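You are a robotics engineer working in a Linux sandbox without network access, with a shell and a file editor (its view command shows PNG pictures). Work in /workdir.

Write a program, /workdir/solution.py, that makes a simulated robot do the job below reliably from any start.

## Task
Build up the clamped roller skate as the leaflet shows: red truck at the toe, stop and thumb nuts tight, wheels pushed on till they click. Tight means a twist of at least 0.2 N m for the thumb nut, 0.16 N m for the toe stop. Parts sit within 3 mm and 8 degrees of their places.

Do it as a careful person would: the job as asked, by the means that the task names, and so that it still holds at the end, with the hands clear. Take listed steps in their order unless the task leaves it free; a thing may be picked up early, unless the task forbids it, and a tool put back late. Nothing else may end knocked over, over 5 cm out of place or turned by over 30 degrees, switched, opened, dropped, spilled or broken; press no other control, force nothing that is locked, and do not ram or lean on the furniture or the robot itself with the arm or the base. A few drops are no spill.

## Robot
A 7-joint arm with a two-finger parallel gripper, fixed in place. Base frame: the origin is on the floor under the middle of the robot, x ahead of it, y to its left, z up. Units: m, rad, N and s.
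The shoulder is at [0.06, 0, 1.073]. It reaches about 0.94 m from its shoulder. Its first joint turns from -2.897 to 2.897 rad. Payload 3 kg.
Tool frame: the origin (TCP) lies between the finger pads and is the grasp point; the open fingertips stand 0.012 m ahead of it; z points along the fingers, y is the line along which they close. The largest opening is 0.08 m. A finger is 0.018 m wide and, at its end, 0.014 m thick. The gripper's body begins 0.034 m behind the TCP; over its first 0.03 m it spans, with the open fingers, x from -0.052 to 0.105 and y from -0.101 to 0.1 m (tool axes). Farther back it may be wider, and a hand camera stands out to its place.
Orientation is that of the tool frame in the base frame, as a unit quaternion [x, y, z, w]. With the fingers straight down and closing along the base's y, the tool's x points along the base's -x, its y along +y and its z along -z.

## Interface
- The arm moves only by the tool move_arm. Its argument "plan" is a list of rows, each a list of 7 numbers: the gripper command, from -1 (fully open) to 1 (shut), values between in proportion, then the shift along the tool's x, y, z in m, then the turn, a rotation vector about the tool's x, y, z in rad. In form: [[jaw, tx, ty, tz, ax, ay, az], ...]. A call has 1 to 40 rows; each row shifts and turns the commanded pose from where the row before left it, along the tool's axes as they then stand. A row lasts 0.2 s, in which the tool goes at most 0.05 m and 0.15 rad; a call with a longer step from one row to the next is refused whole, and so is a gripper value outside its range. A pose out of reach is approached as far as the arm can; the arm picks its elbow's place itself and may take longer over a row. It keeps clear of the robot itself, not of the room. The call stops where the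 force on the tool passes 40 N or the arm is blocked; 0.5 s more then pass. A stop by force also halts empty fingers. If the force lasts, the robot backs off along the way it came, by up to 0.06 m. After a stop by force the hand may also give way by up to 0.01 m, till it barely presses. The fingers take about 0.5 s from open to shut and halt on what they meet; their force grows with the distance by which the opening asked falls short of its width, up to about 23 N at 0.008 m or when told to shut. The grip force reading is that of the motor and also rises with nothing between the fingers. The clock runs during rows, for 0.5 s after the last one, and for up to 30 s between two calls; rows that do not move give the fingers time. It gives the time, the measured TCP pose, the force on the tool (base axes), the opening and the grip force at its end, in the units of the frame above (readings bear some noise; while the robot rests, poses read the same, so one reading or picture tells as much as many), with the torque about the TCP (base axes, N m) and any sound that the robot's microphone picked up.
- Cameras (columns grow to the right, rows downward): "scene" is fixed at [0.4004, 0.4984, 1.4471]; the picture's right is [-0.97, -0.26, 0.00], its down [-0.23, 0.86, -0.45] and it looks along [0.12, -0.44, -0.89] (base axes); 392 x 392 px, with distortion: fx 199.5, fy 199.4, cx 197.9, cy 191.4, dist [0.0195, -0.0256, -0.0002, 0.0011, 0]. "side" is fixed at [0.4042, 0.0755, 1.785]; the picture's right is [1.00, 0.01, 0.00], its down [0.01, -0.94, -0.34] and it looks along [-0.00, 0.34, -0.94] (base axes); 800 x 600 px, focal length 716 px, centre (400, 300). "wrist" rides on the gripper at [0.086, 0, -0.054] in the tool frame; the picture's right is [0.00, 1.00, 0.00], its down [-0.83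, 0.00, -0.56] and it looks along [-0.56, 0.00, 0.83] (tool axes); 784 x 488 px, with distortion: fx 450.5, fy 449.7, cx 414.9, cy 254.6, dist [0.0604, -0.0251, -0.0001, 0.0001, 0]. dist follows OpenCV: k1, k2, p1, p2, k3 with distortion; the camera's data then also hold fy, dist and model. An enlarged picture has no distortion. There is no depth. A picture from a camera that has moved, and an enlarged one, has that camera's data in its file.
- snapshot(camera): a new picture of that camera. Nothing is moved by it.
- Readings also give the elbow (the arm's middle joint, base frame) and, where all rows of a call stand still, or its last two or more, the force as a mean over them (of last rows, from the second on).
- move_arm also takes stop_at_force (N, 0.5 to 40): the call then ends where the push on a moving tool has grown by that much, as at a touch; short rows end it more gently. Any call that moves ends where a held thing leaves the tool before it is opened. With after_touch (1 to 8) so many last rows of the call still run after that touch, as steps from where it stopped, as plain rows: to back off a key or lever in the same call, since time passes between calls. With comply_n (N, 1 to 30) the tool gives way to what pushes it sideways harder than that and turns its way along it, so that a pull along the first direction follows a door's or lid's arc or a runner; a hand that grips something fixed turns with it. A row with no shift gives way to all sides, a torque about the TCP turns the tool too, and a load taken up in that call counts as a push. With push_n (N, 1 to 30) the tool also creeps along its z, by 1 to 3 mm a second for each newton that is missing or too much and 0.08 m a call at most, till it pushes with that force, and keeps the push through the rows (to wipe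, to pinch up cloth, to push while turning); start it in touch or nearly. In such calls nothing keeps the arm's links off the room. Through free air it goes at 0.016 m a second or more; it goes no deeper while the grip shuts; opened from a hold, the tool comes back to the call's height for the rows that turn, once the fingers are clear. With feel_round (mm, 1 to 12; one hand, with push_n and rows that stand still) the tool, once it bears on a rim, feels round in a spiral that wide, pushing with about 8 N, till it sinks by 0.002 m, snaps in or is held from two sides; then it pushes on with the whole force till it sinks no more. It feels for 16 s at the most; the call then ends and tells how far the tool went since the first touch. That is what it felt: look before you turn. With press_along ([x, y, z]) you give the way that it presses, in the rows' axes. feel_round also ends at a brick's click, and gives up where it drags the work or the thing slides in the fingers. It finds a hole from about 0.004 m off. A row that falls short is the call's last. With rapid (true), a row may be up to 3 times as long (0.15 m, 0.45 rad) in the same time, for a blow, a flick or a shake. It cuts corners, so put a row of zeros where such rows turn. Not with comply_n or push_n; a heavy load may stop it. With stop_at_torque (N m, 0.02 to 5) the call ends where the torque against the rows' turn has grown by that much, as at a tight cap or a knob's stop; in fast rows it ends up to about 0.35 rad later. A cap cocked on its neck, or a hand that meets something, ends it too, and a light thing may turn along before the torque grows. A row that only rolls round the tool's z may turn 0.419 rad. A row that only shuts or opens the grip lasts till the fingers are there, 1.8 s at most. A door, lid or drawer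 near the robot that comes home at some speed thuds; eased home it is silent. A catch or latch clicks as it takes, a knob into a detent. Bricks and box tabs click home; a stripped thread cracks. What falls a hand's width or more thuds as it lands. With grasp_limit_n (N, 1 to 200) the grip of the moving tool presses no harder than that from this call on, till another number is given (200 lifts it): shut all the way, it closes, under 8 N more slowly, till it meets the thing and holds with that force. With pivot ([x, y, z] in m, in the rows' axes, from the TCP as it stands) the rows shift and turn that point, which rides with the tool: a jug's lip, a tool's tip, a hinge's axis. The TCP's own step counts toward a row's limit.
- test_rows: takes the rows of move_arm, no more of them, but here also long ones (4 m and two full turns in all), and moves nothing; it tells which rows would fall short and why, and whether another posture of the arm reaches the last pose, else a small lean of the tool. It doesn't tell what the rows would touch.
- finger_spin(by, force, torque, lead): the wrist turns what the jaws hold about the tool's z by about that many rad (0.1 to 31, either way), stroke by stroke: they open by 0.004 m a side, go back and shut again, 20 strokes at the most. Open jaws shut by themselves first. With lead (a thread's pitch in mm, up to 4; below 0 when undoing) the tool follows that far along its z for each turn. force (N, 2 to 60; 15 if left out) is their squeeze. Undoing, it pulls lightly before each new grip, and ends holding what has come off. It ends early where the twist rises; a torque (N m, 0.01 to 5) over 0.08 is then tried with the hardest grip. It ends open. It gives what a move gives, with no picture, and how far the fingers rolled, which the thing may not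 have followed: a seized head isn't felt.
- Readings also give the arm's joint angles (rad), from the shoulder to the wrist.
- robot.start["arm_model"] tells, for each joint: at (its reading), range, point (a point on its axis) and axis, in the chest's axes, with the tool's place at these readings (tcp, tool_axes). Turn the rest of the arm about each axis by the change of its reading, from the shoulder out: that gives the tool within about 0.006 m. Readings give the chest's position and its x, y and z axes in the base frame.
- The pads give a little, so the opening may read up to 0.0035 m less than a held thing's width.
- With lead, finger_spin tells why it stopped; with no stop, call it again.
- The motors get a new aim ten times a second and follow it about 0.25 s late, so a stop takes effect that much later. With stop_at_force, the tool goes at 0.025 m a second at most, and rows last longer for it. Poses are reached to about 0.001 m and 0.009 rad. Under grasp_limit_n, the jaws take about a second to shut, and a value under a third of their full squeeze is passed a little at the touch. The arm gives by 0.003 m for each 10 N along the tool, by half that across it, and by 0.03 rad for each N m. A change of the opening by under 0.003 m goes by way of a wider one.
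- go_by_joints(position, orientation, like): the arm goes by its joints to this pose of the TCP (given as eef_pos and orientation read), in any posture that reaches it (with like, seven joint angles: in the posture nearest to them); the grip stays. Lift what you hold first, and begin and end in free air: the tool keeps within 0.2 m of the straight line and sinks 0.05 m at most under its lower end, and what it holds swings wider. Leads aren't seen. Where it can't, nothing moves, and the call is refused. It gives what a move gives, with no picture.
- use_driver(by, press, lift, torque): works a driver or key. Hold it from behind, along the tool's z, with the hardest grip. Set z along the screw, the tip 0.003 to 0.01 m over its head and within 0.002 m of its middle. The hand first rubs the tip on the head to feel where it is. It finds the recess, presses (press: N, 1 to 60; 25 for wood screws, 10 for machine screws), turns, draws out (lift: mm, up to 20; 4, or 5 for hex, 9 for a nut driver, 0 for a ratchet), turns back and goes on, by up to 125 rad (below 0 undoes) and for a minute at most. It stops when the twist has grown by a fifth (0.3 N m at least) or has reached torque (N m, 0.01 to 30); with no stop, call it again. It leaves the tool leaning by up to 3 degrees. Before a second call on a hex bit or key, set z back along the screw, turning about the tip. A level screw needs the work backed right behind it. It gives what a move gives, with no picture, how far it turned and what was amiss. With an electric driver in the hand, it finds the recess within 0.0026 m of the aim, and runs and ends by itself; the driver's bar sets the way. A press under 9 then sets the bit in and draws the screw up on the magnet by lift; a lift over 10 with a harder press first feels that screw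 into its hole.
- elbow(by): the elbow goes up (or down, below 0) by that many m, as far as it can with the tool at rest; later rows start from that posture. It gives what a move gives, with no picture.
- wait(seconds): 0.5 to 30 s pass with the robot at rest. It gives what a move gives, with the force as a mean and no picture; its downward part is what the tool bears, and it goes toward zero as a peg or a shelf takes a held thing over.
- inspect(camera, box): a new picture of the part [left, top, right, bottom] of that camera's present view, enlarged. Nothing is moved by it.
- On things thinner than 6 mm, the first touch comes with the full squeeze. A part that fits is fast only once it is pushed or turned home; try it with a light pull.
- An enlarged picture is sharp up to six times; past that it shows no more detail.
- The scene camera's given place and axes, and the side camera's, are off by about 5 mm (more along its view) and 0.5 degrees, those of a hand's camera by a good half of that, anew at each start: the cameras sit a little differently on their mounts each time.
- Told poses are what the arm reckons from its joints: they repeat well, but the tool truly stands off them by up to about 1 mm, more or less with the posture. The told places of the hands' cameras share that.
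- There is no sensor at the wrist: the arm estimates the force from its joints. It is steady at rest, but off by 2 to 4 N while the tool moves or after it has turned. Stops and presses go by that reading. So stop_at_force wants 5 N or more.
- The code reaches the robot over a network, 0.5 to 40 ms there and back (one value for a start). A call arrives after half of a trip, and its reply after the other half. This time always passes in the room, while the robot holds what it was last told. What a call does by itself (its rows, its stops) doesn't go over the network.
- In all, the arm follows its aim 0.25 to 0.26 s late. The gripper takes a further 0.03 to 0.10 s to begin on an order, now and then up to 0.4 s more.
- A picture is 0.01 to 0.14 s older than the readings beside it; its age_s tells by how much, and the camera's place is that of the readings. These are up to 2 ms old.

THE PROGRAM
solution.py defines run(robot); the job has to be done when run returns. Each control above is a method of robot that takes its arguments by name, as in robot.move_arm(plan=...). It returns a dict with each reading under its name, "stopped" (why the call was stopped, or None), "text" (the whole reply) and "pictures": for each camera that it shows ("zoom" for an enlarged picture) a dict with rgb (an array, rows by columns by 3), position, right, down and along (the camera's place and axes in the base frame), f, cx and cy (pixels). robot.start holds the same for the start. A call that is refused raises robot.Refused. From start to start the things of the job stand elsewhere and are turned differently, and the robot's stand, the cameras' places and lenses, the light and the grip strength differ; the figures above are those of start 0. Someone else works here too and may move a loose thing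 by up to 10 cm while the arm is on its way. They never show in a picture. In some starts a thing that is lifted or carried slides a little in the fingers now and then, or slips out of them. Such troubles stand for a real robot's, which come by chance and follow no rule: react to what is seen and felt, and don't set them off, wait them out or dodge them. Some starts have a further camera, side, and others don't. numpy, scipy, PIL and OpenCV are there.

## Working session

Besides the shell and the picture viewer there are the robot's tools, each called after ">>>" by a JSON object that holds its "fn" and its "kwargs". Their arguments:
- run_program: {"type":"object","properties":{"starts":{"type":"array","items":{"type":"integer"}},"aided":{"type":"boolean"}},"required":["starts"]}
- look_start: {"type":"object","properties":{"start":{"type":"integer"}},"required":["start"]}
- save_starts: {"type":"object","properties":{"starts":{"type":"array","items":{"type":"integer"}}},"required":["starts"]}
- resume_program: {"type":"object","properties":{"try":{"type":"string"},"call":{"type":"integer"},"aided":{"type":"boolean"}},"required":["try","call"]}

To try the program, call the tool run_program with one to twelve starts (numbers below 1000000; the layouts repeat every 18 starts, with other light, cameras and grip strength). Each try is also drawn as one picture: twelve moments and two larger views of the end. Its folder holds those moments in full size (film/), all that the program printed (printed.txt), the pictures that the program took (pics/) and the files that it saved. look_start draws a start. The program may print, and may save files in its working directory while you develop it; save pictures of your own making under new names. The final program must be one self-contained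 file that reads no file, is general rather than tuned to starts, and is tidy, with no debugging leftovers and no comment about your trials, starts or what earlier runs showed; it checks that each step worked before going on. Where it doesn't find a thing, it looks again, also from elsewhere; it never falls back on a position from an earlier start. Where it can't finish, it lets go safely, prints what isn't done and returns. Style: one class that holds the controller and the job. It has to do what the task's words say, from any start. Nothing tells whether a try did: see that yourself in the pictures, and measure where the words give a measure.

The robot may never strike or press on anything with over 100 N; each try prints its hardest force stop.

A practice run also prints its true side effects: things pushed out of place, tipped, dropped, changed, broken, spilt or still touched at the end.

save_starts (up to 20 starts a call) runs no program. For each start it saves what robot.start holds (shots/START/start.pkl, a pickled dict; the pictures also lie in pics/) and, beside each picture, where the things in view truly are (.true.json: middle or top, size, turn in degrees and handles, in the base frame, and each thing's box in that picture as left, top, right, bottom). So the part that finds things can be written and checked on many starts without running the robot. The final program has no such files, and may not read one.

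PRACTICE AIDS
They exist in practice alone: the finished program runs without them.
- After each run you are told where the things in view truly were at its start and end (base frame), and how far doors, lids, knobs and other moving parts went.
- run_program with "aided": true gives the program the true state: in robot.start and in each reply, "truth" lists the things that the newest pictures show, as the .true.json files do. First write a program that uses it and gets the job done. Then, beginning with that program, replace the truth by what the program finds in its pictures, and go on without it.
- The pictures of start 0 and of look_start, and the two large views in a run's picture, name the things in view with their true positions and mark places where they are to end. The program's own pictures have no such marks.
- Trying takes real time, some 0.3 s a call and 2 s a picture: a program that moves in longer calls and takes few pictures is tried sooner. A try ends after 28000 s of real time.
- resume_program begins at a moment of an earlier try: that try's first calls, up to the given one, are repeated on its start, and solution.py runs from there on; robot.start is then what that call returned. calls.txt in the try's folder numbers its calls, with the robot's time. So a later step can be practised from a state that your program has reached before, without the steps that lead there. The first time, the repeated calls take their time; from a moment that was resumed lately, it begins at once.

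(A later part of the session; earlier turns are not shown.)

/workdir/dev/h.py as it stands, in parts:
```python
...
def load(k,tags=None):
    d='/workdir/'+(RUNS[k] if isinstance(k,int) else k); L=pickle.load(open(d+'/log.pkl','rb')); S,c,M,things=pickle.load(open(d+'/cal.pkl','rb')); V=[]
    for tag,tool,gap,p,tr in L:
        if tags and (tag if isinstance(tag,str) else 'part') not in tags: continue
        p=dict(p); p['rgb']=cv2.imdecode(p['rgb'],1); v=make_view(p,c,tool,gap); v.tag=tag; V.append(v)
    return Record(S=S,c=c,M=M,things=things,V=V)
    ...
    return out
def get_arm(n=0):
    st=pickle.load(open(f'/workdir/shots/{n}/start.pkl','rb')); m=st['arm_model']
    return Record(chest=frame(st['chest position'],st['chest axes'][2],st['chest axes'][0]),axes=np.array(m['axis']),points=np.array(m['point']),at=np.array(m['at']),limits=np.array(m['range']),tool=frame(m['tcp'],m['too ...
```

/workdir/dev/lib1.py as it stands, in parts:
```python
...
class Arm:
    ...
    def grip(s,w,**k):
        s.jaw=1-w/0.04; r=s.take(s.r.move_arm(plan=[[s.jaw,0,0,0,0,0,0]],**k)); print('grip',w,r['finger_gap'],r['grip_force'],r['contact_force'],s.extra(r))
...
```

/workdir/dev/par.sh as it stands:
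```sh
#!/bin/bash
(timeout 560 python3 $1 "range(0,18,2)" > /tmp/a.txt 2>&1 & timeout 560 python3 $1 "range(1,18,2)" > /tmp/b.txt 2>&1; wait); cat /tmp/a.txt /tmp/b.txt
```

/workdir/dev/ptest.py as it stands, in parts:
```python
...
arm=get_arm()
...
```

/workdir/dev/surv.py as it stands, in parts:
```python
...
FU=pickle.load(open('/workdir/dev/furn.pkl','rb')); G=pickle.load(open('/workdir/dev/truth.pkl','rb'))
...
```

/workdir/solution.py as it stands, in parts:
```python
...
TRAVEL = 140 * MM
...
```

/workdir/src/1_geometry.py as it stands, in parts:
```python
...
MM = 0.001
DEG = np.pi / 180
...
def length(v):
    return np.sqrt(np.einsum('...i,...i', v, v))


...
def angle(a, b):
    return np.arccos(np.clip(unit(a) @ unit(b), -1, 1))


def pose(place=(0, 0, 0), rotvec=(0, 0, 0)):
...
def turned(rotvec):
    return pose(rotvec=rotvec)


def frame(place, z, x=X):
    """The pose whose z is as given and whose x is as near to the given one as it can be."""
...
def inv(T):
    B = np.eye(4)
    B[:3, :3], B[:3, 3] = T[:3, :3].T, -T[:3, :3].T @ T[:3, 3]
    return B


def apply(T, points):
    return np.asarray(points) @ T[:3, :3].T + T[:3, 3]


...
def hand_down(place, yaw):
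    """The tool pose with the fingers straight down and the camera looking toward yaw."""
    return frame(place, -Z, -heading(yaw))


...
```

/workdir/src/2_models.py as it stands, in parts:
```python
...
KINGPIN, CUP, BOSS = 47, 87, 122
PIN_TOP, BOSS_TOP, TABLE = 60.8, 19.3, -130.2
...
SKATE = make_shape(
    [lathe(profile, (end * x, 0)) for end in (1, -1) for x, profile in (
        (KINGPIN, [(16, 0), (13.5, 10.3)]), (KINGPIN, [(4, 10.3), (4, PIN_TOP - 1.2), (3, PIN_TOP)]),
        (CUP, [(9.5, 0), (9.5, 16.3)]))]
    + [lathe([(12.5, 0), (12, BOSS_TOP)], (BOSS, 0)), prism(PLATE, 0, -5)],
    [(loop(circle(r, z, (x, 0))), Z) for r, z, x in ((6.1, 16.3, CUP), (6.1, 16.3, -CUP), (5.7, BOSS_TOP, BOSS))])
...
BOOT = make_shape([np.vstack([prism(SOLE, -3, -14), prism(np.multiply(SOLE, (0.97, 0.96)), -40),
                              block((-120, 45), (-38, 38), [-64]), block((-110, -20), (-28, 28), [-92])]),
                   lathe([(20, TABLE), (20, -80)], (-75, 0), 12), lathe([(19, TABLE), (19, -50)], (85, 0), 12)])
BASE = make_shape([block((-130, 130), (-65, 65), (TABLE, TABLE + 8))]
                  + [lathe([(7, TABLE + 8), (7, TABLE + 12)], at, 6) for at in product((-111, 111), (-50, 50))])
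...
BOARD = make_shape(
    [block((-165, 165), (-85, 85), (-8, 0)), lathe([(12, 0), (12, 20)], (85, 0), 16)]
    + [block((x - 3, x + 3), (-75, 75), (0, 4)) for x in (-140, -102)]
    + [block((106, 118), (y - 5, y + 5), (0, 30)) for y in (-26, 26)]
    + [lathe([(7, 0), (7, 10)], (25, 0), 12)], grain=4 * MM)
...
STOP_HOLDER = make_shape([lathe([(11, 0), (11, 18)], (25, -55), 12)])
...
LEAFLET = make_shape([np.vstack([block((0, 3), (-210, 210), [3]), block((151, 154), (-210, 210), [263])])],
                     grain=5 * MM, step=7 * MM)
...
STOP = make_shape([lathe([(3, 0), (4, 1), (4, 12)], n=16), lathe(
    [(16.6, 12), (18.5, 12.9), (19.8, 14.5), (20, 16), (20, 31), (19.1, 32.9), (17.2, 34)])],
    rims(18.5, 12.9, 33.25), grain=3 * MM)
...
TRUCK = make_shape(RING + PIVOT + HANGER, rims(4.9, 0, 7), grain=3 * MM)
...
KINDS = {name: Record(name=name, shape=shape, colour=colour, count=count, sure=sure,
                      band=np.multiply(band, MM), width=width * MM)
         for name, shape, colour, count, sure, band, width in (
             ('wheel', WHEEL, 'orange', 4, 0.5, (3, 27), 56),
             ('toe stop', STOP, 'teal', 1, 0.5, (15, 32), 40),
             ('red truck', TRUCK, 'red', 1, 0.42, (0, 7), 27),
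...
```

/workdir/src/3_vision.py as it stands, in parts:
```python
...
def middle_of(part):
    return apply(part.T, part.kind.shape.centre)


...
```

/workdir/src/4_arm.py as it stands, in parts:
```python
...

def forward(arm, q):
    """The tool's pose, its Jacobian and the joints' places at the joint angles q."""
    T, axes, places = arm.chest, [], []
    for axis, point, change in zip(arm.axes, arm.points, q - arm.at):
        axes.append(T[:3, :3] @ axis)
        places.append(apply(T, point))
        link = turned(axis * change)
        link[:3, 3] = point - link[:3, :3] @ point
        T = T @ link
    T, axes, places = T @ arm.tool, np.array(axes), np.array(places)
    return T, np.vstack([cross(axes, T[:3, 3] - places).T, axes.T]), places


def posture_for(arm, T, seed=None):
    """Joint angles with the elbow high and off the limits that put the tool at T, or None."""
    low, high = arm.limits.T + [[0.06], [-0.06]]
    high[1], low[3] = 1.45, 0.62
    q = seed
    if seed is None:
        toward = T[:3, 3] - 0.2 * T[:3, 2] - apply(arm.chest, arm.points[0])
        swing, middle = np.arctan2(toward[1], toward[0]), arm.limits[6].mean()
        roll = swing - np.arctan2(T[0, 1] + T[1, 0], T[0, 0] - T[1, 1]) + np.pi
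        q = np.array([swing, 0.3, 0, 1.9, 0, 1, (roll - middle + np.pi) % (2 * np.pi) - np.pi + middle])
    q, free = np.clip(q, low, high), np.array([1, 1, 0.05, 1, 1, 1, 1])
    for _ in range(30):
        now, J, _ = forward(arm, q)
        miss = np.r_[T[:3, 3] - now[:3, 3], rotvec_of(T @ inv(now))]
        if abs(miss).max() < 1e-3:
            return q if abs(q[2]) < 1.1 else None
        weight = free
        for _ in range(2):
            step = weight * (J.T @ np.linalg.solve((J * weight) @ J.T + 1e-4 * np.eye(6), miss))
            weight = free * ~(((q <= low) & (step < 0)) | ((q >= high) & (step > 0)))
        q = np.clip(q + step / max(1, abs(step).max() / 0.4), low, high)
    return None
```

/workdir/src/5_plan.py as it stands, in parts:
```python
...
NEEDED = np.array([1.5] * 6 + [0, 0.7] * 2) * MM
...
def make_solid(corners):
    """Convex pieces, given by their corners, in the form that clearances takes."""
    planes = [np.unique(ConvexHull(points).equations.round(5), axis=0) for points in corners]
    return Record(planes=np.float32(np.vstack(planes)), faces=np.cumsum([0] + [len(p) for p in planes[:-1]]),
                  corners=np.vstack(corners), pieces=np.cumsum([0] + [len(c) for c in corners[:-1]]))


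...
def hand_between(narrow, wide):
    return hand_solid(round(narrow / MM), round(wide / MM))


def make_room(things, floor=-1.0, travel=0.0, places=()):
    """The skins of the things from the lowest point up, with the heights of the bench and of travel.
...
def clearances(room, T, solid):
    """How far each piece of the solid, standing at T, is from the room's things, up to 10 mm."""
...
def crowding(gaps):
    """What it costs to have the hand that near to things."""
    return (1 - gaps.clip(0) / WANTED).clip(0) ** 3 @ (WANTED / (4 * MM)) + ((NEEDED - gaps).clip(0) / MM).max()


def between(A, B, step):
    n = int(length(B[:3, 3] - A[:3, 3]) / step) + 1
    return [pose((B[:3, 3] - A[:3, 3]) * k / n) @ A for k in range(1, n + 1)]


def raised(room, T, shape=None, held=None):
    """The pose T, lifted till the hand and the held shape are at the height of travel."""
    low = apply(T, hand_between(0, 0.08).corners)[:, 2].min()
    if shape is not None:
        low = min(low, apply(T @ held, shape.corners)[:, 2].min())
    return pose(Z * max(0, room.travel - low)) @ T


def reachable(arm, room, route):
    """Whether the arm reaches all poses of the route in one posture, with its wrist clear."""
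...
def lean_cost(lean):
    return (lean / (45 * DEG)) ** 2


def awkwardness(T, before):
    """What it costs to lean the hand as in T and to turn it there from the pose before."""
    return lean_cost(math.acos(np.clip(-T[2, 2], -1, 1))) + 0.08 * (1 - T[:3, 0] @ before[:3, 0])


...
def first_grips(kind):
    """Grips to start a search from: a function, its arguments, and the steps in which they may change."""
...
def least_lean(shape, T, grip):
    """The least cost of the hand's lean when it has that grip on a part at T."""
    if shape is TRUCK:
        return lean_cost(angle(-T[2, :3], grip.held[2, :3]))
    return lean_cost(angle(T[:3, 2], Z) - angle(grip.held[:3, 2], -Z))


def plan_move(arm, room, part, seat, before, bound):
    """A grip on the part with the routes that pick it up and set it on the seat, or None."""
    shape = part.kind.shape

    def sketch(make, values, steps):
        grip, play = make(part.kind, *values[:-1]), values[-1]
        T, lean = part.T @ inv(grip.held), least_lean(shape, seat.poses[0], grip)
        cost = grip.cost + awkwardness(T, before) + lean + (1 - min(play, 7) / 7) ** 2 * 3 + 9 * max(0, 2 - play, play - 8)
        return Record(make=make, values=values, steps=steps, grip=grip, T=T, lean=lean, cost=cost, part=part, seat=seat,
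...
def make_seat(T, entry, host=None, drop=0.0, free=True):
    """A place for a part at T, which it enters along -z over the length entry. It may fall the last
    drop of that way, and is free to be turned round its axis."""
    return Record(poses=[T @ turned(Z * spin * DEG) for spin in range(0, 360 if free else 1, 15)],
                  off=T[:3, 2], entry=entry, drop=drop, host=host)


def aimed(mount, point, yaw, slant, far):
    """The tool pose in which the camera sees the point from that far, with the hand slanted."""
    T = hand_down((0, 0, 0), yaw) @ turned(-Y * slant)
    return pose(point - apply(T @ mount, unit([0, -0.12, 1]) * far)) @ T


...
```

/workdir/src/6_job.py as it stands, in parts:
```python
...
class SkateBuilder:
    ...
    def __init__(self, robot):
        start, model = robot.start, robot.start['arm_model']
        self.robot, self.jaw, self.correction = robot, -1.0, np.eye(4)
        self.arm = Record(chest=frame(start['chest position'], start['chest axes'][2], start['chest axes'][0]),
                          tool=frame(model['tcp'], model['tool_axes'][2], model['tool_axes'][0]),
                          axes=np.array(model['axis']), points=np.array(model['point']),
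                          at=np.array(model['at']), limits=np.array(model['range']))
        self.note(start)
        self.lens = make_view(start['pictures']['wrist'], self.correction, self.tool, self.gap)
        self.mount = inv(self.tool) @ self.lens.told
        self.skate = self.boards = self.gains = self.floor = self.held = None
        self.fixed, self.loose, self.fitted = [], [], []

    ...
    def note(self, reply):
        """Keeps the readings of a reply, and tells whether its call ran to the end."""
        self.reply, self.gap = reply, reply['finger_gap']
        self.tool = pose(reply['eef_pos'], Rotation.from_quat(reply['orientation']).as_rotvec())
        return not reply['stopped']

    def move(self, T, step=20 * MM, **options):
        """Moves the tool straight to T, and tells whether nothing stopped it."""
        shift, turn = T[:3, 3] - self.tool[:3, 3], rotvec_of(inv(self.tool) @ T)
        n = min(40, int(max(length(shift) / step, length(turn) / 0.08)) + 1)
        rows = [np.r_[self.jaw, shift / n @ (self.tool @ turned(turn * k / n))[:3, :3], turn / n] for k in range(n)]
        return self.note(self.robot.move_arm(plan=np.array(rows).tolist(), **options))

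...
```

```bash
cd /workdir; python3 - <<'E'
import re
s=open('src/5_plan.py').read()
s=s.replace('''def awkwardness(T, before):
    """What it costs to lean the hand as in T and to turn it there from the pose before."""
    return lean_cost(math.acos(np.clip(-T[2, 2], -1, 1))) + 0.08 * (1 - T[:3, 0] @ before[:3, 0])
''','''def awkwardness(arm, T, before):
    """What it costs to lean the hand as in T, to reach that far, and to turn there from the pose before."""
    return (lean_cost(math.acos(min(1, max(-1, -T[2, 2])))) + 0.08 * (1 - T[:3, 0] @ before[:3, 0])
            + max(0, 1.25 - spare_reach(arm, T) / (16 * MM)) ** 6)
''')
s=s.replace('awkwardness(T, before)','awkwardness(arm, T, before)')
open('src/5_plan.py','w').write(s)
s=open('src/4_arm.py').read()
s=s.replace('''def posture_for(''','''def spare_reach(arm, T):
    """How much farther from the shoulder the wrist could be than it is with the tool at T."""
    x, y, z = (arm.shoulder - T[:3, 3]) @ T[:3, :3]
    return arm.span - math.hypot(math.hypot(x, y) - math.hypot(*arm.wrist[:2]), z - arm.wrist[2])


def posture_for(''')
s=s.replace('''def forward(''','''def make_arm(start):
    """The arm's model, with the wrist's place in the tool's frame and its greatest distance from the shoulder."""
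    model = start['arm_model']
    chest = frame(start['chest position'], start['chest axes'][2], start['chest axes'][0])
    tool, points = frame(model['tcp'], model['tool_axes'][2], model['tool_axes'][0]), np.array(model['point'])
    return Record(chest=chest, tool=tool, points=points, axes=np.array(model['axis']), at=np.array(model['at']),
                  limits=np.array(model['range']), shoulder=apply(chest, points[0]), wrist=apply(inv(tool), points[4]),
                  span=length(points[[0, 4]] - points[3]).sum())


def forward(''',1)
s=s.replace("apply(arm.chest, arm.points[0])\n        swing","arm.shoulder\n        swing")
open('src/4_arm.py','w').write(s)
s=open('src/6_job.py').read()
a=s.index("        start, model = robot.start"); b=s.index("        self.note(start)")
s=s[:a]+"        start = robot.start\n        self.robot, self.arm, self.jaw, self.correction = robot, make_arm(start), -1.0, np.eye(4)\n"+s[b:]
open('src/6_job.py','w').write(s)
s=open('dev/h.py').read()
a=s.index("def get_arm")
s=s[:a]+"def get_arm(n=0): return make_arm(pickle.load(open(f'/workdir/shots/{n}/start.pkl','rb')))\n"
open('dev/h.py','w').write(s)
E
bash dev/par.sh dev/ptest.py
```

```text
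0:
   red truck NONE at [112, -230, -100] tilt 1 1.4s [10s]
2:
   blue cushion #1 c5.5(1.3) at [74, 62, -116] tilt 3 lean 52/51 [-11, -51, 14, -1, 8] gap3.0/4.3 drop0 5.8s [12s]
4:
   silver truck NONE at [157, 193, -113] tilt 40 2.0s
   yellow cushion #1 c7.3(0.7) at [3, 62, -115] tilt 2 lean 32/30 [259, 30, 8, 5, 8] gap1.5/0.3 drop1 1.8s
   washer NONE at [2, -161, -109] tilt 2 0.7s [9s]
6:
   yellow cushion NONE at [176, -40, -124] tilt 1 5.8s [12s]
8: [8s]
10: [6s]
12:
   yellow cushion #1 c4.0(0.6) at [-47, 64, -116] tilt 1 lean 31/30 [39, 30, 10, 2, 7] gap2.8/2.8 drop0 2.3s [8s]
14:
   blue cushion #2 c0.7(0.2) at [-181, -42, -123] tilt 1 lean 6/5 [144, 5, 6, 0, 7] gap8.6/3.0 drop1 0.3s
   blue cushion NONE at [158, -37, -124] tilt 1 6.1s [17s]
16:
   silver truck NONE at [100, 205, -100] tilt 1 1.5s
   yellow cushion #2 c0.8(0.1) at [-156, 386, -124] tilt 1 lean 1/1 [276, -1, 6, 0, 7] gap10.0/1.6 drop0 0.2s
   yellow cushion NONE at [166, -28, -124] tilt 0 0.7s [8s]
1:
   yellow cushion #1 c5.4(0.3) at [-117, 71, -119] tilt 33 lean 21/13 [88, 13, 9, 2, 6] gap1.9/1.6 drop5 3.1s [10s]
3:
   toe stop NONE at [55, -270, -105] tilt 90 1.9s
   blue cushion #1 c6.9(0.5) at [-12, -58, -116] tilt 7 lean 34/30 [178, 30, 9, 5, 7] gap1.5/0.7 drop0 2.6s
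   red truck NONE at [105, -99, -116] tilt 29 4.1s
   silver truck #1 c4.2(1.8) at [106, 88, -113] tilt 30 lean 34/61 [-90, -17, 6, -26, -60, 8] gap4.8/5.2 drop0 1.2s [13s]
5: [7s]
7:
   blue cushion NONE at [178, -19, -125] tilt 3 3.9s [11s]
9:
   blue cushion #1 c4.6(0.5) at [14, 64, -116] tilt 3 lean 33/30 [56, 30, 10, 2, 7] gap2.2/3.4 drop0 1.1s
   red truck NONE at [68, -101, -115] tilt 30 3.3s
   silver truck NONE at [205, 79, -117] tilt 21 3.2s [12s]
11:
   toe stop NONE at [54, -344, -114] tilt 175 2.2s [7s]
13: [5s]
15:
   yellow cushion NONE at [182, -18, -124] tilt 1 6.5s
   yellow cushion NONE at [167, -65, -124] tilt 0 6.2s [25s]
17:
   red truck NONE at [156, -68, -118] tilt 22 6.2s
   yellow cushion #1 c6.4(0.8) at [-74, 57, -115] tilt 1 lean 32/32 [47, 32, 8, 5, 6] gap2.2/0.7 drop2 1.7s [13s]
```

```bash
cd /workdir; cat > dev/pdiag.py <<'E'
from surv import *
arm=get_arm()
def scene(k):
    D=load(k,['none']); S=D.S; L,R,F=FU[k]
    fixed=[(BOOT,S),(SKATE,S),(BASE,S),(BOARD,L),(BOARD,R),(STOP_HOLDER,R),(LEAFLET,F)]
    parts=[Record(kind=KINDS[n],T=T) for n,T in pickle.load(open(f'/workdir/dev/surv{k}.pkl','rb'))]
    return D,S,fixed,parts
old=cheapest
def cheapest(options,*stages,bound=np.inf):
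    log={}
    def wrap(f):
        def g(o):
            c=f(o); log.setdefault(f.__name__,[]).append(c); return c
        return g
    r=old(options,*[(wrap(f),n) for f,n in stages],bound=bound)
    if len(stages)>2 or (r is None and VERB): print('    ',{k:(len(v),int(np.isfinite(v).sum()),round(float(min(v)),1)) for k,v in log.items()})
    return r
VERB=len(sys.argv)>2
if __name__=='__main__':
  for k,n,at in eval(sys.argv[1]):
    D,S,fixed,parts=scene(k); floor=S[2,3]+TABLE*MM
    part=min([p for p in parts if p.kind.name.startswith(n)],key=lambda p:length(apply(inv(S),middle_of(p))[:2]*1000-at))
    F=inv(S)@FU[k][2]; print(k,n,(apply(inv(S),middle_of(part))*1000).round(),'leaflet',(F[:2,3]*1000).round(),round(np.arctan2(F[1,0],F[0,0])/DEG),'axis',(inv(S)@part.T)[:3,2], 'y',(inv(S)@part.T)[:3,1])
    pins=[S@pose(X*e*KINGPIN*MM,Z*np.pi*(e<0)) for e in (1,-1)]
    seat=make_seat(pins[n=='silver']@pose(Z*.0263),.034,free=part.kind.shape is not TRUCK,drop=.03*(part.kind.shape is not TRUCK))
    room=make_room(fixed+[(p.kind.shape,p.T) for p in parts if p is not part],floor,S[2,3]+TRAVEL,[middle_of(part),seat.poses[0][:3,3]]); t=time.time()
    pl=plan_move(arm,room,part,seat,hand_down(S[:3,3],np.arctan2(S[1,0],S[0,0])),30)
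    if pl: print(f'   c{pl.cost:.1f}({pl.put.cost:.1f}) lean {angle(pl.T[:3,2],-Z)/DEG:.0f}/{angle(pl.put.T[:3,2],-Z)/DEG:.0f} {pl.values.round().astype(int).tolist()} gaps',(pl.gaps*1000).round(1))
E
python3 dev/pdiag.py "[(0,'red',(112,-230)),(4,'silver',(157,193)),(4,'washer',(2,-161)),(16,'silver',(100,205)),(3,'toe',(55,-270)),(3,'red',(105,-99)),(9,'red',(68,-101)),(9,'silver',(205,79)),(17,'red',(156,-68)),(6,'yel',(176,-40)),(14,'blue',(158,-37)),(16,'yel',(166,-28)),(7,'blue',(178,-19)),(15,'yel',(182,-18)),(15,'yel',(167,-65))]"
```

```text
0 red [ 112. -230. -100.] leaflet [238.  77.] -4 axis [ 0.012 -0.01   1.   ] y [0.246 0.969 0.007]
4 silver [ 157.  193. -113.] leaflet [250. -32.] -4 axis [ 0.625 -0.15   0.766] y [-0.73  -0.458  0.507]
4 washer [   2. -161. -109.] leaflet [250. -32.] -4 axis [-0.037  0.004  0.999] y [-0.13   0.991 -0.009]
   c0.2(0.1) lean 2/0 [6, 0, 0, 0, 7] gaps [10.  10.  10.  10.  10.  10.   4.4 10.   4.6 10. ]
16 silver [ 100.  205. -100.] leaflet [222. -18.] -5 axis [ 0.01  -0.005  1.   ] y [-0.001  1.     0.005]
3 toe [  55. -270. -105.] leaflet [191. -23.] 1 axis [ 0.932 -0.363 -0.005] y [ 0.355  0.914 -0.197]
3 red [ 105.  -99. -116.] leaflet [191. -23.] 1 axis [-0.314  0.37   0.874] y [ 0.74   0.673 -0.019]
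9 red [  68. -101. -115.] leaflet [232. -60.] 0 axis [-0.399  0.292  0.869] y [0.597 0.803 0.005]
9 silver [ 205.   79. -117.] leaflet [232. -60.] 0 axis [ 0.346 -0.11   0.932] y [-0.217 -0.976 -0.034]
   c1.4(0.8) lean 18/39 [90, 0, 5, 19, 39, 7] gaps [ 7.8  8.4 10.  10.  10.  10.   8.5 10.   2.6  9.8]
17 red [ 156.  -68. -118.] leaflet [227.  10.] -7 axis [0.289 0.25  0.924] y [ 0.632 -0.775  0.012]
6 yel [ 176.  -40. -124.] leaflet [231. -17.] 0 axis [0.007 0.011 1.   ] y [ 0.872  0.49  -0.011]
14 blue [ 158.  -37. -124.] leaflet [234.  33.] -2 axis [0.006 0.009 1.   ] y [ 0.138 -0.99   0.008]
16 yel [ 166.  -28. -124.] leaflet [222. -18.] -5 axis [-0.006 -0.006  1.   ] y [-0.807  0.59  -0.002]
7 blue [ 178.  -19. -125.] leaflet [257. -33.] 1 axis [-0.014 -0.047  0.999] y [0.862 0.505 0.036]
   c1.0(0.0) lean 6/8 [83, 8, 7, 0, 7] gaps [ 9.   9.2 10.   8.  10.  10.   2.2 10.   3.5 10. ]
15 yel [ 182.  -18. -124.] leaflet [231. -42.] -1 axis [-0.005 -0.008  1.   ] y [ 0.901 -0.434  0.001]
15 yel [ 167.  -65. -124.] leaflet [231. -42.] -1 axis [-0.001  0.001  1.   ] y [-0.505 -0.863  0.   ]
```

```bash
cd /workdir; sed -i 's/^VERB=/import h; h.cheapest=cheapest\nVERB=/' dev/pdiag.py; python3 dev/pdiag.py "[(0,'red',(112,-230)),(4,'silver',(157,193)),(16,'silver',(100,205)),(3,'toe',(55,-270)),(3,'red',(105,-99)),(9,'red',(68,-101)),(17,'red',(156,-68)),(6,'yel',(176,-40)),(14,'blue',(158,-37)),(16,'yel',(166,-28)),(15,'yel',(182,-18)),(15,'yel',(167,-65))]"
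```

```text
0 red [ 112. -230. -100.] leaflet [238.  77.] -4 axis [ 0.012 -0.01   1.   ] y [0.246 0.969 0.007]
     {'gauge': (26, 26, 0.4), 'in_reach': (20, 20, 0.4), 'improve': (20, 20, -1.0), 'find_route': (20, 17, -0.9), 'find_put': (17, 0, inf)}
4 silver [ 157.  193. -113.] leaflet [250. -32.] -4 axis [ 0.625 -0.15   0.766] y [-0.73  -0.458  0.507]
     {'gauge': (20, 20, 1.2), 'in_reach': (20, 20, 1.2), 'improve': (20, 20, 0.8), 'find_route': (20, 0, inf)}
16 silver [ 100.  205. -100.] leaflet [222. -18.] -5 axis [ 0.01  -0.005  1.   ] y [-0.001  1.     0.005]
     {'gauge': (26, 26, 0.4), 'in_reach': (20, 20, 0.4), 'improve': (20, 20, -1.0), 'find_route': (20, 19, -0.9), 'find_put': (19, 0, inf)}
3 toe [  55. -270. -105.] leaflet [191. -23.] 1 axis [ 0.932 -0.363 -0.005] y [ 0.355  0.914 -0.197]
     {'gauge': (46, 46, 2.6), 'in_reach': (20, 20, 2.6), 'improve': (20, 20, 2.5), 'find_route': (20, 0, inf)}
3 red [ 105.  -99. -116.] leaflet [191. -23.] 1 axis [-0.314  0.37   0.874] y [ 0.74   0.673 -0.019]
     {'gauge': (190, 190, 3.1), 'in_reach': (20, 20, 3.1), 'improve': (20, 20, 3.0), 'find_route': (20, 15, 3.2), 'find_put': (15, 0, inf)}
9 red [  68. -101. -115.] leaflet [232. -60.] 0 axis [-0.399  0.292  0.869] y [0.597 0.803 0.005]
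     {'gauge': (129, 129, 1.5), 'in_reach': (20, 20, 1.5), 'improve': (20, 20, 1.5), 'find_route': (20, 11, 1.6), 'find_put': (11, 0, inf)}
17 red [ 156.  -68. -118.] leaflet [227.  10.] -7 axis [0.289 0.25  0.924] y [ 0.632 -0.775  0.012]
     {'gauge': (204, 204, 0.8), 'in_reach': (30, 30, 0.8), 'improve': (30, 19, 0.9), 'find_route': (19, 0, inf)}
6 yel [ 176.  -40. -124.] leaflet [231. -17.] 0 axis [0.007 0.011 1.   ] y [ 0.872  0.49  -0.011]
     {'gauge': (292, 292, 2.1), 'in_reach': (31, 30, 2.1), 'improve': (30, 6, 1.0), 'find_route': (6, 0, inf)}
14 blue [ 158.  -37. -124.] leaflet [234.  33.] -2 axis [0.006 0.009 1.   ] y [ 0.138 -0.99   0.008]
     {'gauge': (316, 316, 3.8), 'in_reach': (30, 30, 3.8), 'improve': (30, 9, 1.7), 'find_route': (9, 0, inf)}
16 yel [ 166.  -28. -124.] leaflet [222. -18.] -5 axis [-0.006 -0.006  1.   ] y [-0.807  0.59  -0.002]
     {'gauge': (136, 136, 13.9), 'in_reach': (33, 30, 13.9), 'improve': (30, 0, inf)}
15 yel [ 182.  -18. -124.] leaflet [231. -42.] -1 axis [-0.005 -0.008  1.   ] y [ 0.901 -0.434  0.001]
     {'gauge': (264, 264, 5.2), 'in_reach': (30, 30, 5.2), 'improve': (30, 0, inf)}
15 yel [ 167.  -65. -124.] leaflet [231. -42.] -1 axis [-0.001  0.001  1.   ] y [-0.505 -0.863  0.   ]
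     {'gauge': (244, 244, 1.4), 'in_reach': (30, 30, 1.4), 'improve': (30, 19, 1.7), 'find_route': (19, 0, inf)}
```

```bash
cd /workdir; python3 - <<'E'
s=open('src/5_plan.py').read()
a=s.index("def plan_move("); b=s.index("def aimed(")
s=s[:a]+'''def way_up(gaps_at, T, top):
    """The corners of a roomy way from T up to the height top, or None. gaps_at gives a pose's clearances."""
    least, cell = np.minimum(gaps_at(T) - 0.5 * MM, 3 * MM), 4 * MM
    heap, seen = [(0, 0, [(0, 0, 0)])], set()
    while heap and len(seen) < 500:
        _, spent, cells = heapq.heappop(heap)
        x, y, z = cells[-1]
        if (x, y, z) in seen:
            continue
        seen.add((x, y, z))
        gaps = gaps_at(pose((x * cell, y * cell, z * cell)) @ T)
        if (gaps < least).any():
            continue
        if T[2, 3] + z * cell > top:
            bends = np.r_[True, np.diff(cells, 2, axis=0).any(1), True]
            return [pose(corner * cell) @ T for corner in np.array(cells)[bends]]
        spent += (1 - gaps / (7 * MM)).clip(0).max() ** 2
        for i, j, k in [(0, 0, 2)] * int(gaps.min() > 6 * MM) + list(product((-1, 0, 1), repeat=3)):
            cost = spent + 0.1 * math.hypot(i, j, k)
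            heapq.heappush(heap, (cost - 0.6 * (z + k), cost, cells + [(x + i, y + j, z + k)]))
    return None


def plan_move(arm, room, part, seat, before, bound):
    """A grip on the part with the routes that pick it up and set it on the seat, or None. The fingers
    pass the part with some play, and in closing they may slide it along the bench to their middle."""
    shape = part.kind.shape
    load, itself = make_solid([piece.corners for piece in shape.pieces]), make_room([(shape, part.T)])

    def sketch(make, values, steps):
        grip, (play, slide) = make(part.kind, *values[:-2]), values[-2:]
        T, lean = part.T @ inv(grip.held) @ pose(Y * slide * MM), least_lean(shape, seat.poses[0], grip)
        gap = grip.width + 2 * (play + abs(slide)) * MM
        cost = (grip.cost + awkwardness(arm, T, before) + lean + abs(slide) * (0.1 + abs(T[2, 1]))
                + 3 * (1 - min(play, 7) / 7) ** 2 + 9 * max(0, 2 - play, play - 8, gap / MM - 80))
        return Record(make=make, values=values, steps=steps, grip=grip, T=T, lean=lean, cost=cost, gap=gap, part=part, seat=seat)

    def gauge(move):
        hand = hand_between(move.grip.width, move.gap)
        move.gaps = clearances(room, move.T, hand)
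        if move.grip.beside:
            move.gaps = np.minimum(move.gaps, clearances(move.grip.beside, inv(move.grip.held), hand) + MM)
        move.total = move.cost + crowding(move.gaps) + 2 * ((NEEDED - move.gaps).clip(0) / MM).max()
        return move.cost + 0.4 * crowding(move.gaps)

    def in_reach(move):
        poses = [move.T, raised(room, move.T)] + [seat.poses[0] @ inv(move.grip.held)] * (len(seat.poses) == 1)
        return move.cost if all(posture_for(arm, T) is not None for T in poses) else np.inf

    def improve(move):
        best, dice = move, np.random.default_rng(0)
        for k in range(40 if move.total < 1.5 else 200):
            change = dice.normal(0, 1, len(move.steps)) * (dice.random(len(move.steps)) < 0.4) * 0.99 ** k
            other = sketch(move.make, best.values + change * move.steps, move.steps)
            if other.cost < best.total and change.any() and gauge(other) and other.total < best.total:
                best = other
        vars(move).update(vars(best))
        return best.total if (best.gaps > NEEDED - 0.2 * MM).all() else np.inf

    def find_put(move):
        move.put = plan_set(arm, room, shape, move.grip, seat, move.T, bound - move.cost + move.lean)
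        return move.cost + move.put.cost - move.lean if move.put else np.inf

    def find_route(move):
        def gaps_at(T):
            return np.r_[clearances(room, T, hand_between(move.grip.width, move.gap)),
                         clearances(itself, T, hand_between(move.gap, move.gap)).min() + 3 * MM,
                         clearances(room, T @ move.grip.held, load).min() + 2 * MM]
        move.route = way_up(gaps_at, move.T, raised(room, move.T, shape, move.grip.held)[2, 3])
        return move.cost if move.route and reachable(arm, room, [move.route[-1], move.T]) else np.inf

    options = [sketch(make, np.array([*values, 7.0, 0]), np.array([*steps, 2, 7 * (shape is not TRUCK)]))
               for make, values, steps in first_grips(part.kind)]
    return cheapest([move for move in options if move.T[2, 2] < -0.45], (gauge, 800), (in_reach, 200), (improve, 30),
                    (find_put, 30), (find_route, 10), bound=bound)


def plan_set(arm, room, shape, grip, seat, before, bound=np.inf):
    """The route by which the hand brings the held part from the height of travel to the seat."""
    hand, load = hand_between(grip.width, grip.width + 9 * MM), make_solid([piece.corners for piece in shape.pieces])

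    def find_drop(put):
        if seat.host is None and clearances(room, pose(Z * 10 * MM) @ put.T @ grip.held, load).min() < 9 * MM:
            return np.inf
        while put.drop <= seat.drop:
            gaps = clearances(room, pose(seat.off * put.drop) @ put.T, hand)
            if (gaps > NEEDED + MM).all():
                return put.cost + crowding(gaps) / 5 + 30 * put.drop
            put.drop += (NEEDED + 2 * MM - gaps).max()
        return np.inf

    def find_route(put):
        start, end = (pose(seat.off * way) @ put.T for way in (seat.entry + 7 * MM, put.drop))
        put.route = [raised(room, start, shape, grip.held), start, end]
        way = between(end, start, 10 * MM) + between(start, put.route[0], 15 * MM)
        free = reachable(arm, room, put.route) and all((clearances(room, T, hand) > NEEDED + MM).all() for T in way)
        return put.cost if free else np.inf

    poses = [T for T in np.array(seat.poses) @ inv(grip.held) if T[2, 2] < 0.05]
    return cheapest([Record(cost=awkwardness(arm, T, before), T=T, drop=0.0) for T in poses],
                    (find_drop, 200), (find_route, 24), bound=bound)


def spins(T, count=24):
    return [T @ turned(Z * 2 * np.pi * k / count) for k in range(count)]


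def make_seat(T, entry, host, drop=0.0, free=True):
    """A place for a part at T on the host, which it enters along -z over the length entry. It may
    fall the last drop of that way, and is free to be turned round its axis."""
    return Record(poses=spins(T) if free else [T], off=T[:3, 2], entry=entry, drop=drop, host=host)


def resting_seats(part, places):
    """Seats on which a part can lie at one of the level places, those that leave it upright first."""
    shape, seats = part.kind.shape, []
    if shape is TRUCK:
        attitudes = [[turned(Y * roll * DEG)] for roll in (-25, 35, -90, 90)]
    else:
        attitudes = [[np.eye(4)]] * (shape is not STOP) + [spins(turned(Y * 90 * DEG), 8)]
    for alike in attitudes:
        lying = [pose(-apply(A, shape.centre) * [1, 1, 0] - Z * apply(A, shape.corners)[:, 2].min()) @ A for A in alike]
        poses = [T @ A for place in places for T in spins(pose(place + Z * MM), 12) for A in lying]
        seats.append(Record(poses=poses, off=Z, entry=10 * MM, drop=6 * MM, host=None))
    return seats


'''+s[b:]
open('src/5_plan.py','w').write(s)
s=open('dev/pdiag.py').read()
s=s.replace(".034,free",".034,1,free").replace("gaps',(pl.gaps*1000).round(1))","gaps',(pl.gaps*1000).round(1),len(pl.route),round(time.time()-t,1))\n    else:\n        for seat in resting_seats(part,[apply(B,np.array([-42,y,0])*MM) for B in FU[k][:2] for y in (-40,0,40)]):\n            t=time.time(); pl=plan_move(arm,room,part,seat,hand_down(S[:3,3],np.arctan2(S[1,0],S[0,0])),30)\n            if pl: print(f'   PARK c{pl.cost:.1f}({pl.put.cost:.1f}) lean {angle(pl.T[:3,2],-Z)/DEG:.0f}/{angle(pl.put.T[:3,2],-Z)/DEG:.0f} {pl.values.round().astype(int).tolist()} gaps',(pl.gaps*1000).round(1),len(pl.route),round(time.time()-t,1)); break")
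open('dev/pdiag.py','w').write(s)
E
python3 dev/pdiag.py "[(0,'red',(112,-230)),(4,'silver',(157,193)),(16,'silver',(100,205)),(3,'toe',(55,-270)),(3,'red',(105,-99)),(9,'red',(68,-101)),(11,'toe',(54,-344))]" > /tmp/a.txt 2>&1 &  python3 dev/pdiag.py "[(17,'red',(156,-68)),(6,'yel',(176,-40)),(14,'blue',(158,-37)),(16,'yel',(166,-28)),(15,'yel',(182,-18)),(15,'yel',(167,-65))]"; wait; cat /tmp/a.txt
```

```text
17 red [ 156.  -68. -118.] leaflet [227.  10.] -7 axis [0.289 0.25  0.924] y [ 0.632 -0.775  0.012]
     {'gauge': (104, 104, 0.8), 'in_reach': (7, 7, 0.8), 'improve': (7, 7, 0.9), 'find_put': (7, 7, 1.0), 'find_route': (7, 1, 1.0)}
   c1.0(0.5) lean 4/26 [-90, 0, 5, 19, -26, 8, 0] gaps [ 8.4 10.  10.  10.  10.  10.   2.7 10.   7.  10. ] 10 1.5
6 yel [ 176.  -40. -124.] leaflet [231. -17.] 0 axis [0.007 0.011 1.   ] y [ 0.872  0.49  -0.011]
     {'gauge': (240, 240, 2.1), 'in_reach': (2, 1, 4.5), 'improve': (1, 1, 4.4), 'find_put': (1, 1, 4.4), 'find_route': (1, 1, 4.4)}
   c4.4(0.0) lean 5/5 [160, 5, 9, 1, 7, 14] gaps [ 5.6  3.2 10.  10.   3.8 10.   3.8 10.   3.1 10. ] 6 0.8
14 blue [ 158.  -37. -124.] leaflet [234.  33.] -2 axis [0.006 0.009 1.   ] y [ 0.138 -0.99   0.008]
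     {'gauge': (316, 316, 3.8), 'in_reach': (25, 23, 3.8), 'improve': (23, 9, 1.7), 'find_put': (8, 8, 1.7), 'find_route': (8, 1, 5.6)}
   c5.6(0.4) lean 29/29 [94, 29, 13, -3, 6, 5] gaps [ 2.6  3.8 10.  10.   6.7 10.   0.6  9.8  7.5 10. ] 12 6.5
16 yel [ 166.  -28. -124.] leaflet [222. -18.] -5 axis [-0.006 -0.006  1.   ] y [-0.807  0.59  -0.002]
     {'gauge': (136, 136, 13.9), 'in_reach': (33, 30, 13.9), 'improve': (30, 0, inf)}
     {'gauge': (136, 136, 13.9), 'in_reach': (33, 30, 13.9), 'improve': (30, 0, inf)}
     {'gauge': (136, 136, 13.9), 'in_reach': (33, 30, 13.9), 'improve': (30, 0, inf)}
15 yel [ 182.  -18. -124.] leaflet [231. -42.] -1 axis [-0.005 -0.008  1.   ] y [ 0.901 -0.434  0.001]
     {'gauge': (264, 264, 5.2), 'in_reach': (3, 3, 5.2), 'improve': (3, 1, 4.9), 'find_put': (1, 1, 4.9), 'find_route': (1, 1, 4.9)}
   c4.9(0.0) lean 1/1 [277, 1, 7, 1, 7, 20] gaps [ 1.8 10.  10.   5.1  4.8  7.5  3.2  8.6  2.6  9.2] 3 1.6
15 yel [ 167.  -65. -124.] leaflet [231. -42.] -1 axis [-0.001  0.001  1.   ] y [-0.505 -0.863  0.   ]
     {'gauge': (208, 208, 1.4), 'in_reach': (13, 12, 1.4), 'improve': (12, 11, 1.6), 'find_put': (10, 10, 1.6), 'find_route': (10, 0, inf)}
     {'gauge': (208, 208, 1.4), 'in_reach': (13, 12, 1.4), 'improve': (12, 11, 1.6), 'find_put': (10, 10, 1.7), 'find_route': (10, 0, inf)}
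     {'gauge': (244, 244, 5.4), 'in_reach': (32, 30, 5.4), 'improve': (30, 17, 5.4), 'find_put': (17, 0, inf)}
0 red [ 112. -230. -100.] leaflet [238.  77.] -4 axis [ 0.012 -0.01   1.   ] y [0.246 0.969 0.007]
     {'gauge': (15, 15, 0.4), 'in_reach': (12, 8, 0.4), 'improve': (8, 8, -1.0), 'find_put': (8, 1, 0.9), 'find_route': (1, 1, 0.9)}
   c0.9(0.0) lean 3/2 [90, 0, 2, 20, 2, 7, 0] gaps [10.  10.  10.  10.  10.  10.   1.2 10.   1.7 10. ] 3 0.6
4 silver [ 157.  193. -113.] leaflet [250. -32.] -4 axis [ 0.625 -0.15   0.766] y [-0.73  -0.458  0.507]
     {'gauge': (24, 24, 1.2), 'in_reach': (23, 11, 1.6), 'improve': (11, 11, 0.9), 'find_put': (11, 10, 1.3), 'find_route': (10, 0, inf)}
     {'gauge': (13, 13, 0.9), 'in_reach': (13, 8, 1.2), 'improve': (8, 8, 0.8), 'find_put': (8, 8, 0.9), 'find_route': (8, 1, 1.2)}
   PARK c1.2(0.2) lean 34/17 [-90, 0, 5, 19, -42, 7, 0] gaps [10.  10.  10.  10.  10.  10.   2.7  8.4  9.2 10. ] 3 1.3
16 silver [ 100.  205. -100.] leaflet [222. -18.] -5 axis [ 0.01  -0.005  1.   ] y [-0.001  1.     0.005]
     {'gauge': (41, 41, 0.4), 'in_reach': (31, 30, 0.4), 'improve': (30, 30, -1.0), 'find_put': (30, 0, inf)}
     {'gauge': (1, 1, 0.6), 'in_reach': (1, 1, 0.6), 'improve': (1, 1, -0.7), 'find_put': (1, 1, -0.7), 'find_route': (1, 1, -0.7)}
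   PARK c-0.7(0.1) lean 10/16 [-90, 2, 6, 0, -10, 7, 0] gaps [10.  10.  10.  10.  10.  10.   2.5 10.   6.1 10. ] 3 0.2
3 toe [  55. -270. -105.] leaflet [191. -23.] 1 axis [ 0.932 -0.363 -0.005] y [ 0.355  0.914 -0.197]
     {'gauge': (19, 19, 2.6), 'in_reach': (10, 10, 2.6), 'improve': (10, 10, 2.5), 'find_put': (10, 10, 2.7), 'find_route': (10, 0, inf)}
     {'gauge': (1, 1, 0.3), 'in_reach': (1, 1, 0.3), 'improve': (1, 1, 0.3), 'find_put': (1, 1, 0.4), 'find_route': (1, 1, 0.4)}
   PARK c0.4(0.1) lean 2/14 [346, 90, 0, 0, 8, 0] gaps [10.  10.  10.  10.  10.  10.   9.4 10.   8.4 10. ] 3 0.3
3 red [ 105.  -99. -116.] leaflet [191. -23.] 1 axis [-0.314  0.37   0.874] y [ 0.74   0.673 -0.019]
     {'gauge': (191, 191, 3.1), 'in_reach': (22, 3, 4.8), 'improve': (3, 3, 3.4), 'find_put': (3, 1, 3.4), 'find_route': (1, 1, 3.4)}
   c3.4(0.5) lean 24/32 [-90, -24, 4, -41, -22, 7, 0] gaps [ 6. 10. 10. 10. 10. 10. 10. 10. 10. 10.] 7 1.4
9 red [  68. -101. -115.] leaflet [232. -60.] 0 axis [-0.399  0.292  0.869] y [0.597 0.803 0.005]
     {'gauge': (47, 47, 1.5), 'in_reach': (2, 2, 1.5), 'improve': (2, 2, 1.5), 'find_put': (2, 2, 1.5), 'find_route': (2, 1, 1.6)}
   c1.6(0.3) lean 17/26 [90, 15, 5, -21, 21, 7, 0] gaps [ 6.4 10.  10.  10.  10.  10.   9.7 10.   3.1 10. ] 3 0.6
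11 toe [  54. -344. -114.] leaflet [269. -51.] -1 axis [-0.047  0.068 -0.997] y [-0.175 -0.983 -0.059]
     {'gauge': (136, 136, 12.7), 'in_reach': (31, 30, 12.7), 'improve': (30, 30, 9.8), 'find_put': (30, 0, inf)}
     {'gauge': (169, 169, 4.2), 'in_reach': (2, 2, 4.2), 'improve': (2, 2, 2.5), 'find_put': (2, 1, 2.8), 'find_route': (1, 1, 2.8)}
   PARK c2.8(2.0) lean 25/60 [137, -150, -5, 0, 8, 0] gaps [10.  10.  10.  10.   8.  10.   3.3 10.   3.1 10. ] 3 0.7
```

```bash
cd /workdir; cat >> dev/pdiag.py <<'E'
E
python3 - <<'E'
s=open('/workdir/dev/pdiag.py').read()
s=s.replace("VERB=len","""ow,orr=way_up,reachable
def wu(g,T,top):
    n=[0]; best=[0]
    def gg(P):
        n[0]+=1; r=g(P)
        if (r>=np.minimum(g0-.0005,.003)).all(): best[0]=max(best[0],P[2,3]-T[2,3])
        return r
    g0=g(T); r=ow(gg,T,top); print('      way',r is not None,n[0],round(best[0]*1000),(g0*1000).round(0).astype(int), 'reach' if r is None else (orr(arm,room,[r[-1],T]),orr(arm,room,[T]),round(spare_reach(arm,r[-1])*1000),posture_for(arm,r[-1]) is not None)); return r
h.way_up=wu
VERB=len""")
open('/workdir/dev/pdiag.py','w').write(s)
E
python3 dev/pdiag.py "[(4,'silver',(157,193)),(3,'toe',(55,-270)),(17,'red',(156,-68))]" > /tmp/a.txt 2>&1 &  python3 dev/pdiag.py "[(15,'yel',(167,-65))]" | head -12; wait; cat /tmp/a.txt | awk '!/way/{c=0} /way/{c++} c<4'
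```

```text
15 yel [ 167.  -65. -124.] leaflet [231. -42.] -1 axis [-0.001  0.001  1.   ] y [-0.505 -0.863  0.   ]
      way True 45 272 [ 5  6 10 10  7 10  3 10  3  9 10  2] (False, False, 1, True)
      way True 45 272 [ 5  5 10 10  7 10  4 10  3 10  8  2] (False, False, 3, True)
      way True 45 272 [10 10 10  5  7 10  3  8  3 10  9  2] (False, False, -1, False)
      way True 48 276 [10  5 10  6  4 10  3 10  3 10  9  2] (False, False, 12, True)
      way True 39 272 [ 7  8 10  6  5 10  3 10  3 10 10  2] (False, False, 15, True)
      way True 45 272 [ 5  6 10 10  8 10  3 10  3  9 10  2] (False, False, 0, False)
      way True 53 272 [ 3  3 10 10 10 10  3 10  3 10  8  2] (False, False, 2, True)
      way True 45 272 [10 10 10  5  6 10  2  8  3 10 10  2] (False, False, -1, False)
      way True 39 272 [ 7  9 10  6  5 10  3 10  3 10 10  2] (False, False, 16, True)
      way True 45 272 [ 5  6 10 10  7 10  3 10  3  9  9  2] (False, False, 1, True)
     {'gauge': (208, 208, 1.4), 'in_reach': (13, 12, 1.4), 'improve': (12, 11, 1.6), 'find_put': (10, 10, 1.6), 'find_route': (10, 0, inf)}
4 silver [ 157.  193. -113.] leaflet [250. -32.] -4 axis [ 0.625 -0.15   0.766] y [-0.73  -0.458  0.507]
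      way True 37 272 [10 10 10 10 10 10 10 10 10 10  5  1] (False, True, -15, False)
      way True 39 272 [10 10 10 10 10 10  8 10 10 10  5  1] (False, True, -5, False)
      way True 37 272 [10 10 10 10 10 10 10 10 10 10  5  1] (False, True, -14, False)
     {'gauge': (24, 24, 1.2), 'in_reach': (23, 11, 1.6), 'improve': (11, 11, 0.9), 'find_put': (11, 10, 1.3), 'find_route': (10, 0, inf)}
      way True 39 272 [10 10 10 10 10 10  6 10 10 10  5  1] (False, True, -3, False)
      way True 37 272 [10 10 10 10 10 10 10 10 10 10  4  1] (False, True, -15, False)
      way True 37 272 [10 10 10 10 10 10 10 10 10 10  5  1] (False, True, -8, False)
     {'gauge': (13, 13, 0.9), 'in_reach': (13, 8, 1.2), 'improve': (8, 8, 0.8), 'find_put': (8, 8, 0.9), 'find_route': (8, 1, 1.2)}
   PARK c1.2(0.2) lean 34/17 [-90, 0, 5, 19, -42, 7, 0] gaps [10.  10.  10.  10.  10.  10.   2.7  8.4  9.2 10. ] 3 1.5
3 toe [  55. -270. -105.] leaflet [191. -23.] 1 axis [ 0.932 -0.363 -0.005] y [ 0.355  0.914 -0.197]
      way True 37 272 [10 10 10 10 10 10  7  6  4 10 10  0] (False, True, -3, False)
      way True 37 272 [10 10 10 10  8 10  4 10  7  6 10  0] (False, True, -2, False)
      way True 37 272 [10 10 10 10 10 10  7  6  4 10 11  0] (False, True, -3, False)
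     {'gauge': (19, 19, 2.6), 'in_reach': (10, 10, 2.6), 'improve': (10, 10, 2.5), 'find_put': (10, 10, 2.7), 'find_route': (10, 0, inf)}
      way True 37 272 [10 10 10 10 10 10  9 10  8 10 11  0] (True, True, 119, True)
     {'gauge': (1, 1, 0.3), 'in_reach': (1, 1, 0.3), 'improve': (1, 1, 0.3), 'find_put': (1, 1, 0.4), 'find_route': (1, 1, 0.4)}
   PARK c0.4(0.1) lean 2/14 [346, 90, 0, 0, 8, 0] gaps [10.  10.  10.  10.  10.  10.   9.4 10.   8.4 10. ] 3 0.3
17 red [ 156.  -68. -118.] leaflet [227.  10.] -7 axis [0.289 0.25  0.924] y [ 0.632 -0.775  0.012]
      way True 64 272 [10 10 10 10 10 10 10 10 10 10  5  1] (False, False, 32, True)
      way True 64 272 [10 10 10 10 10 10 10 10 10 10  5  1] (False, False, 34, True)
      way True 64 272 [ 9 10 10 10 10 10 10 10 10 10  5  1] (False, False, 30, True)
     {'gauge': (104, 104, 0.8), 'in_reach': (7, 7, 0.8), 'improve': (7, 7, 0.9), 'find_put': (7, 7, 1.0), 'find_route': (7, 1, 1.0)}
   c1.0(0.5) lean 4/26 [-90, 0, 5, 19, -26, 8, 0] gaps [ 8.4 10.  10.  10.  10.  10.   2.7 10.   7.  10. ] 10 1.4
```

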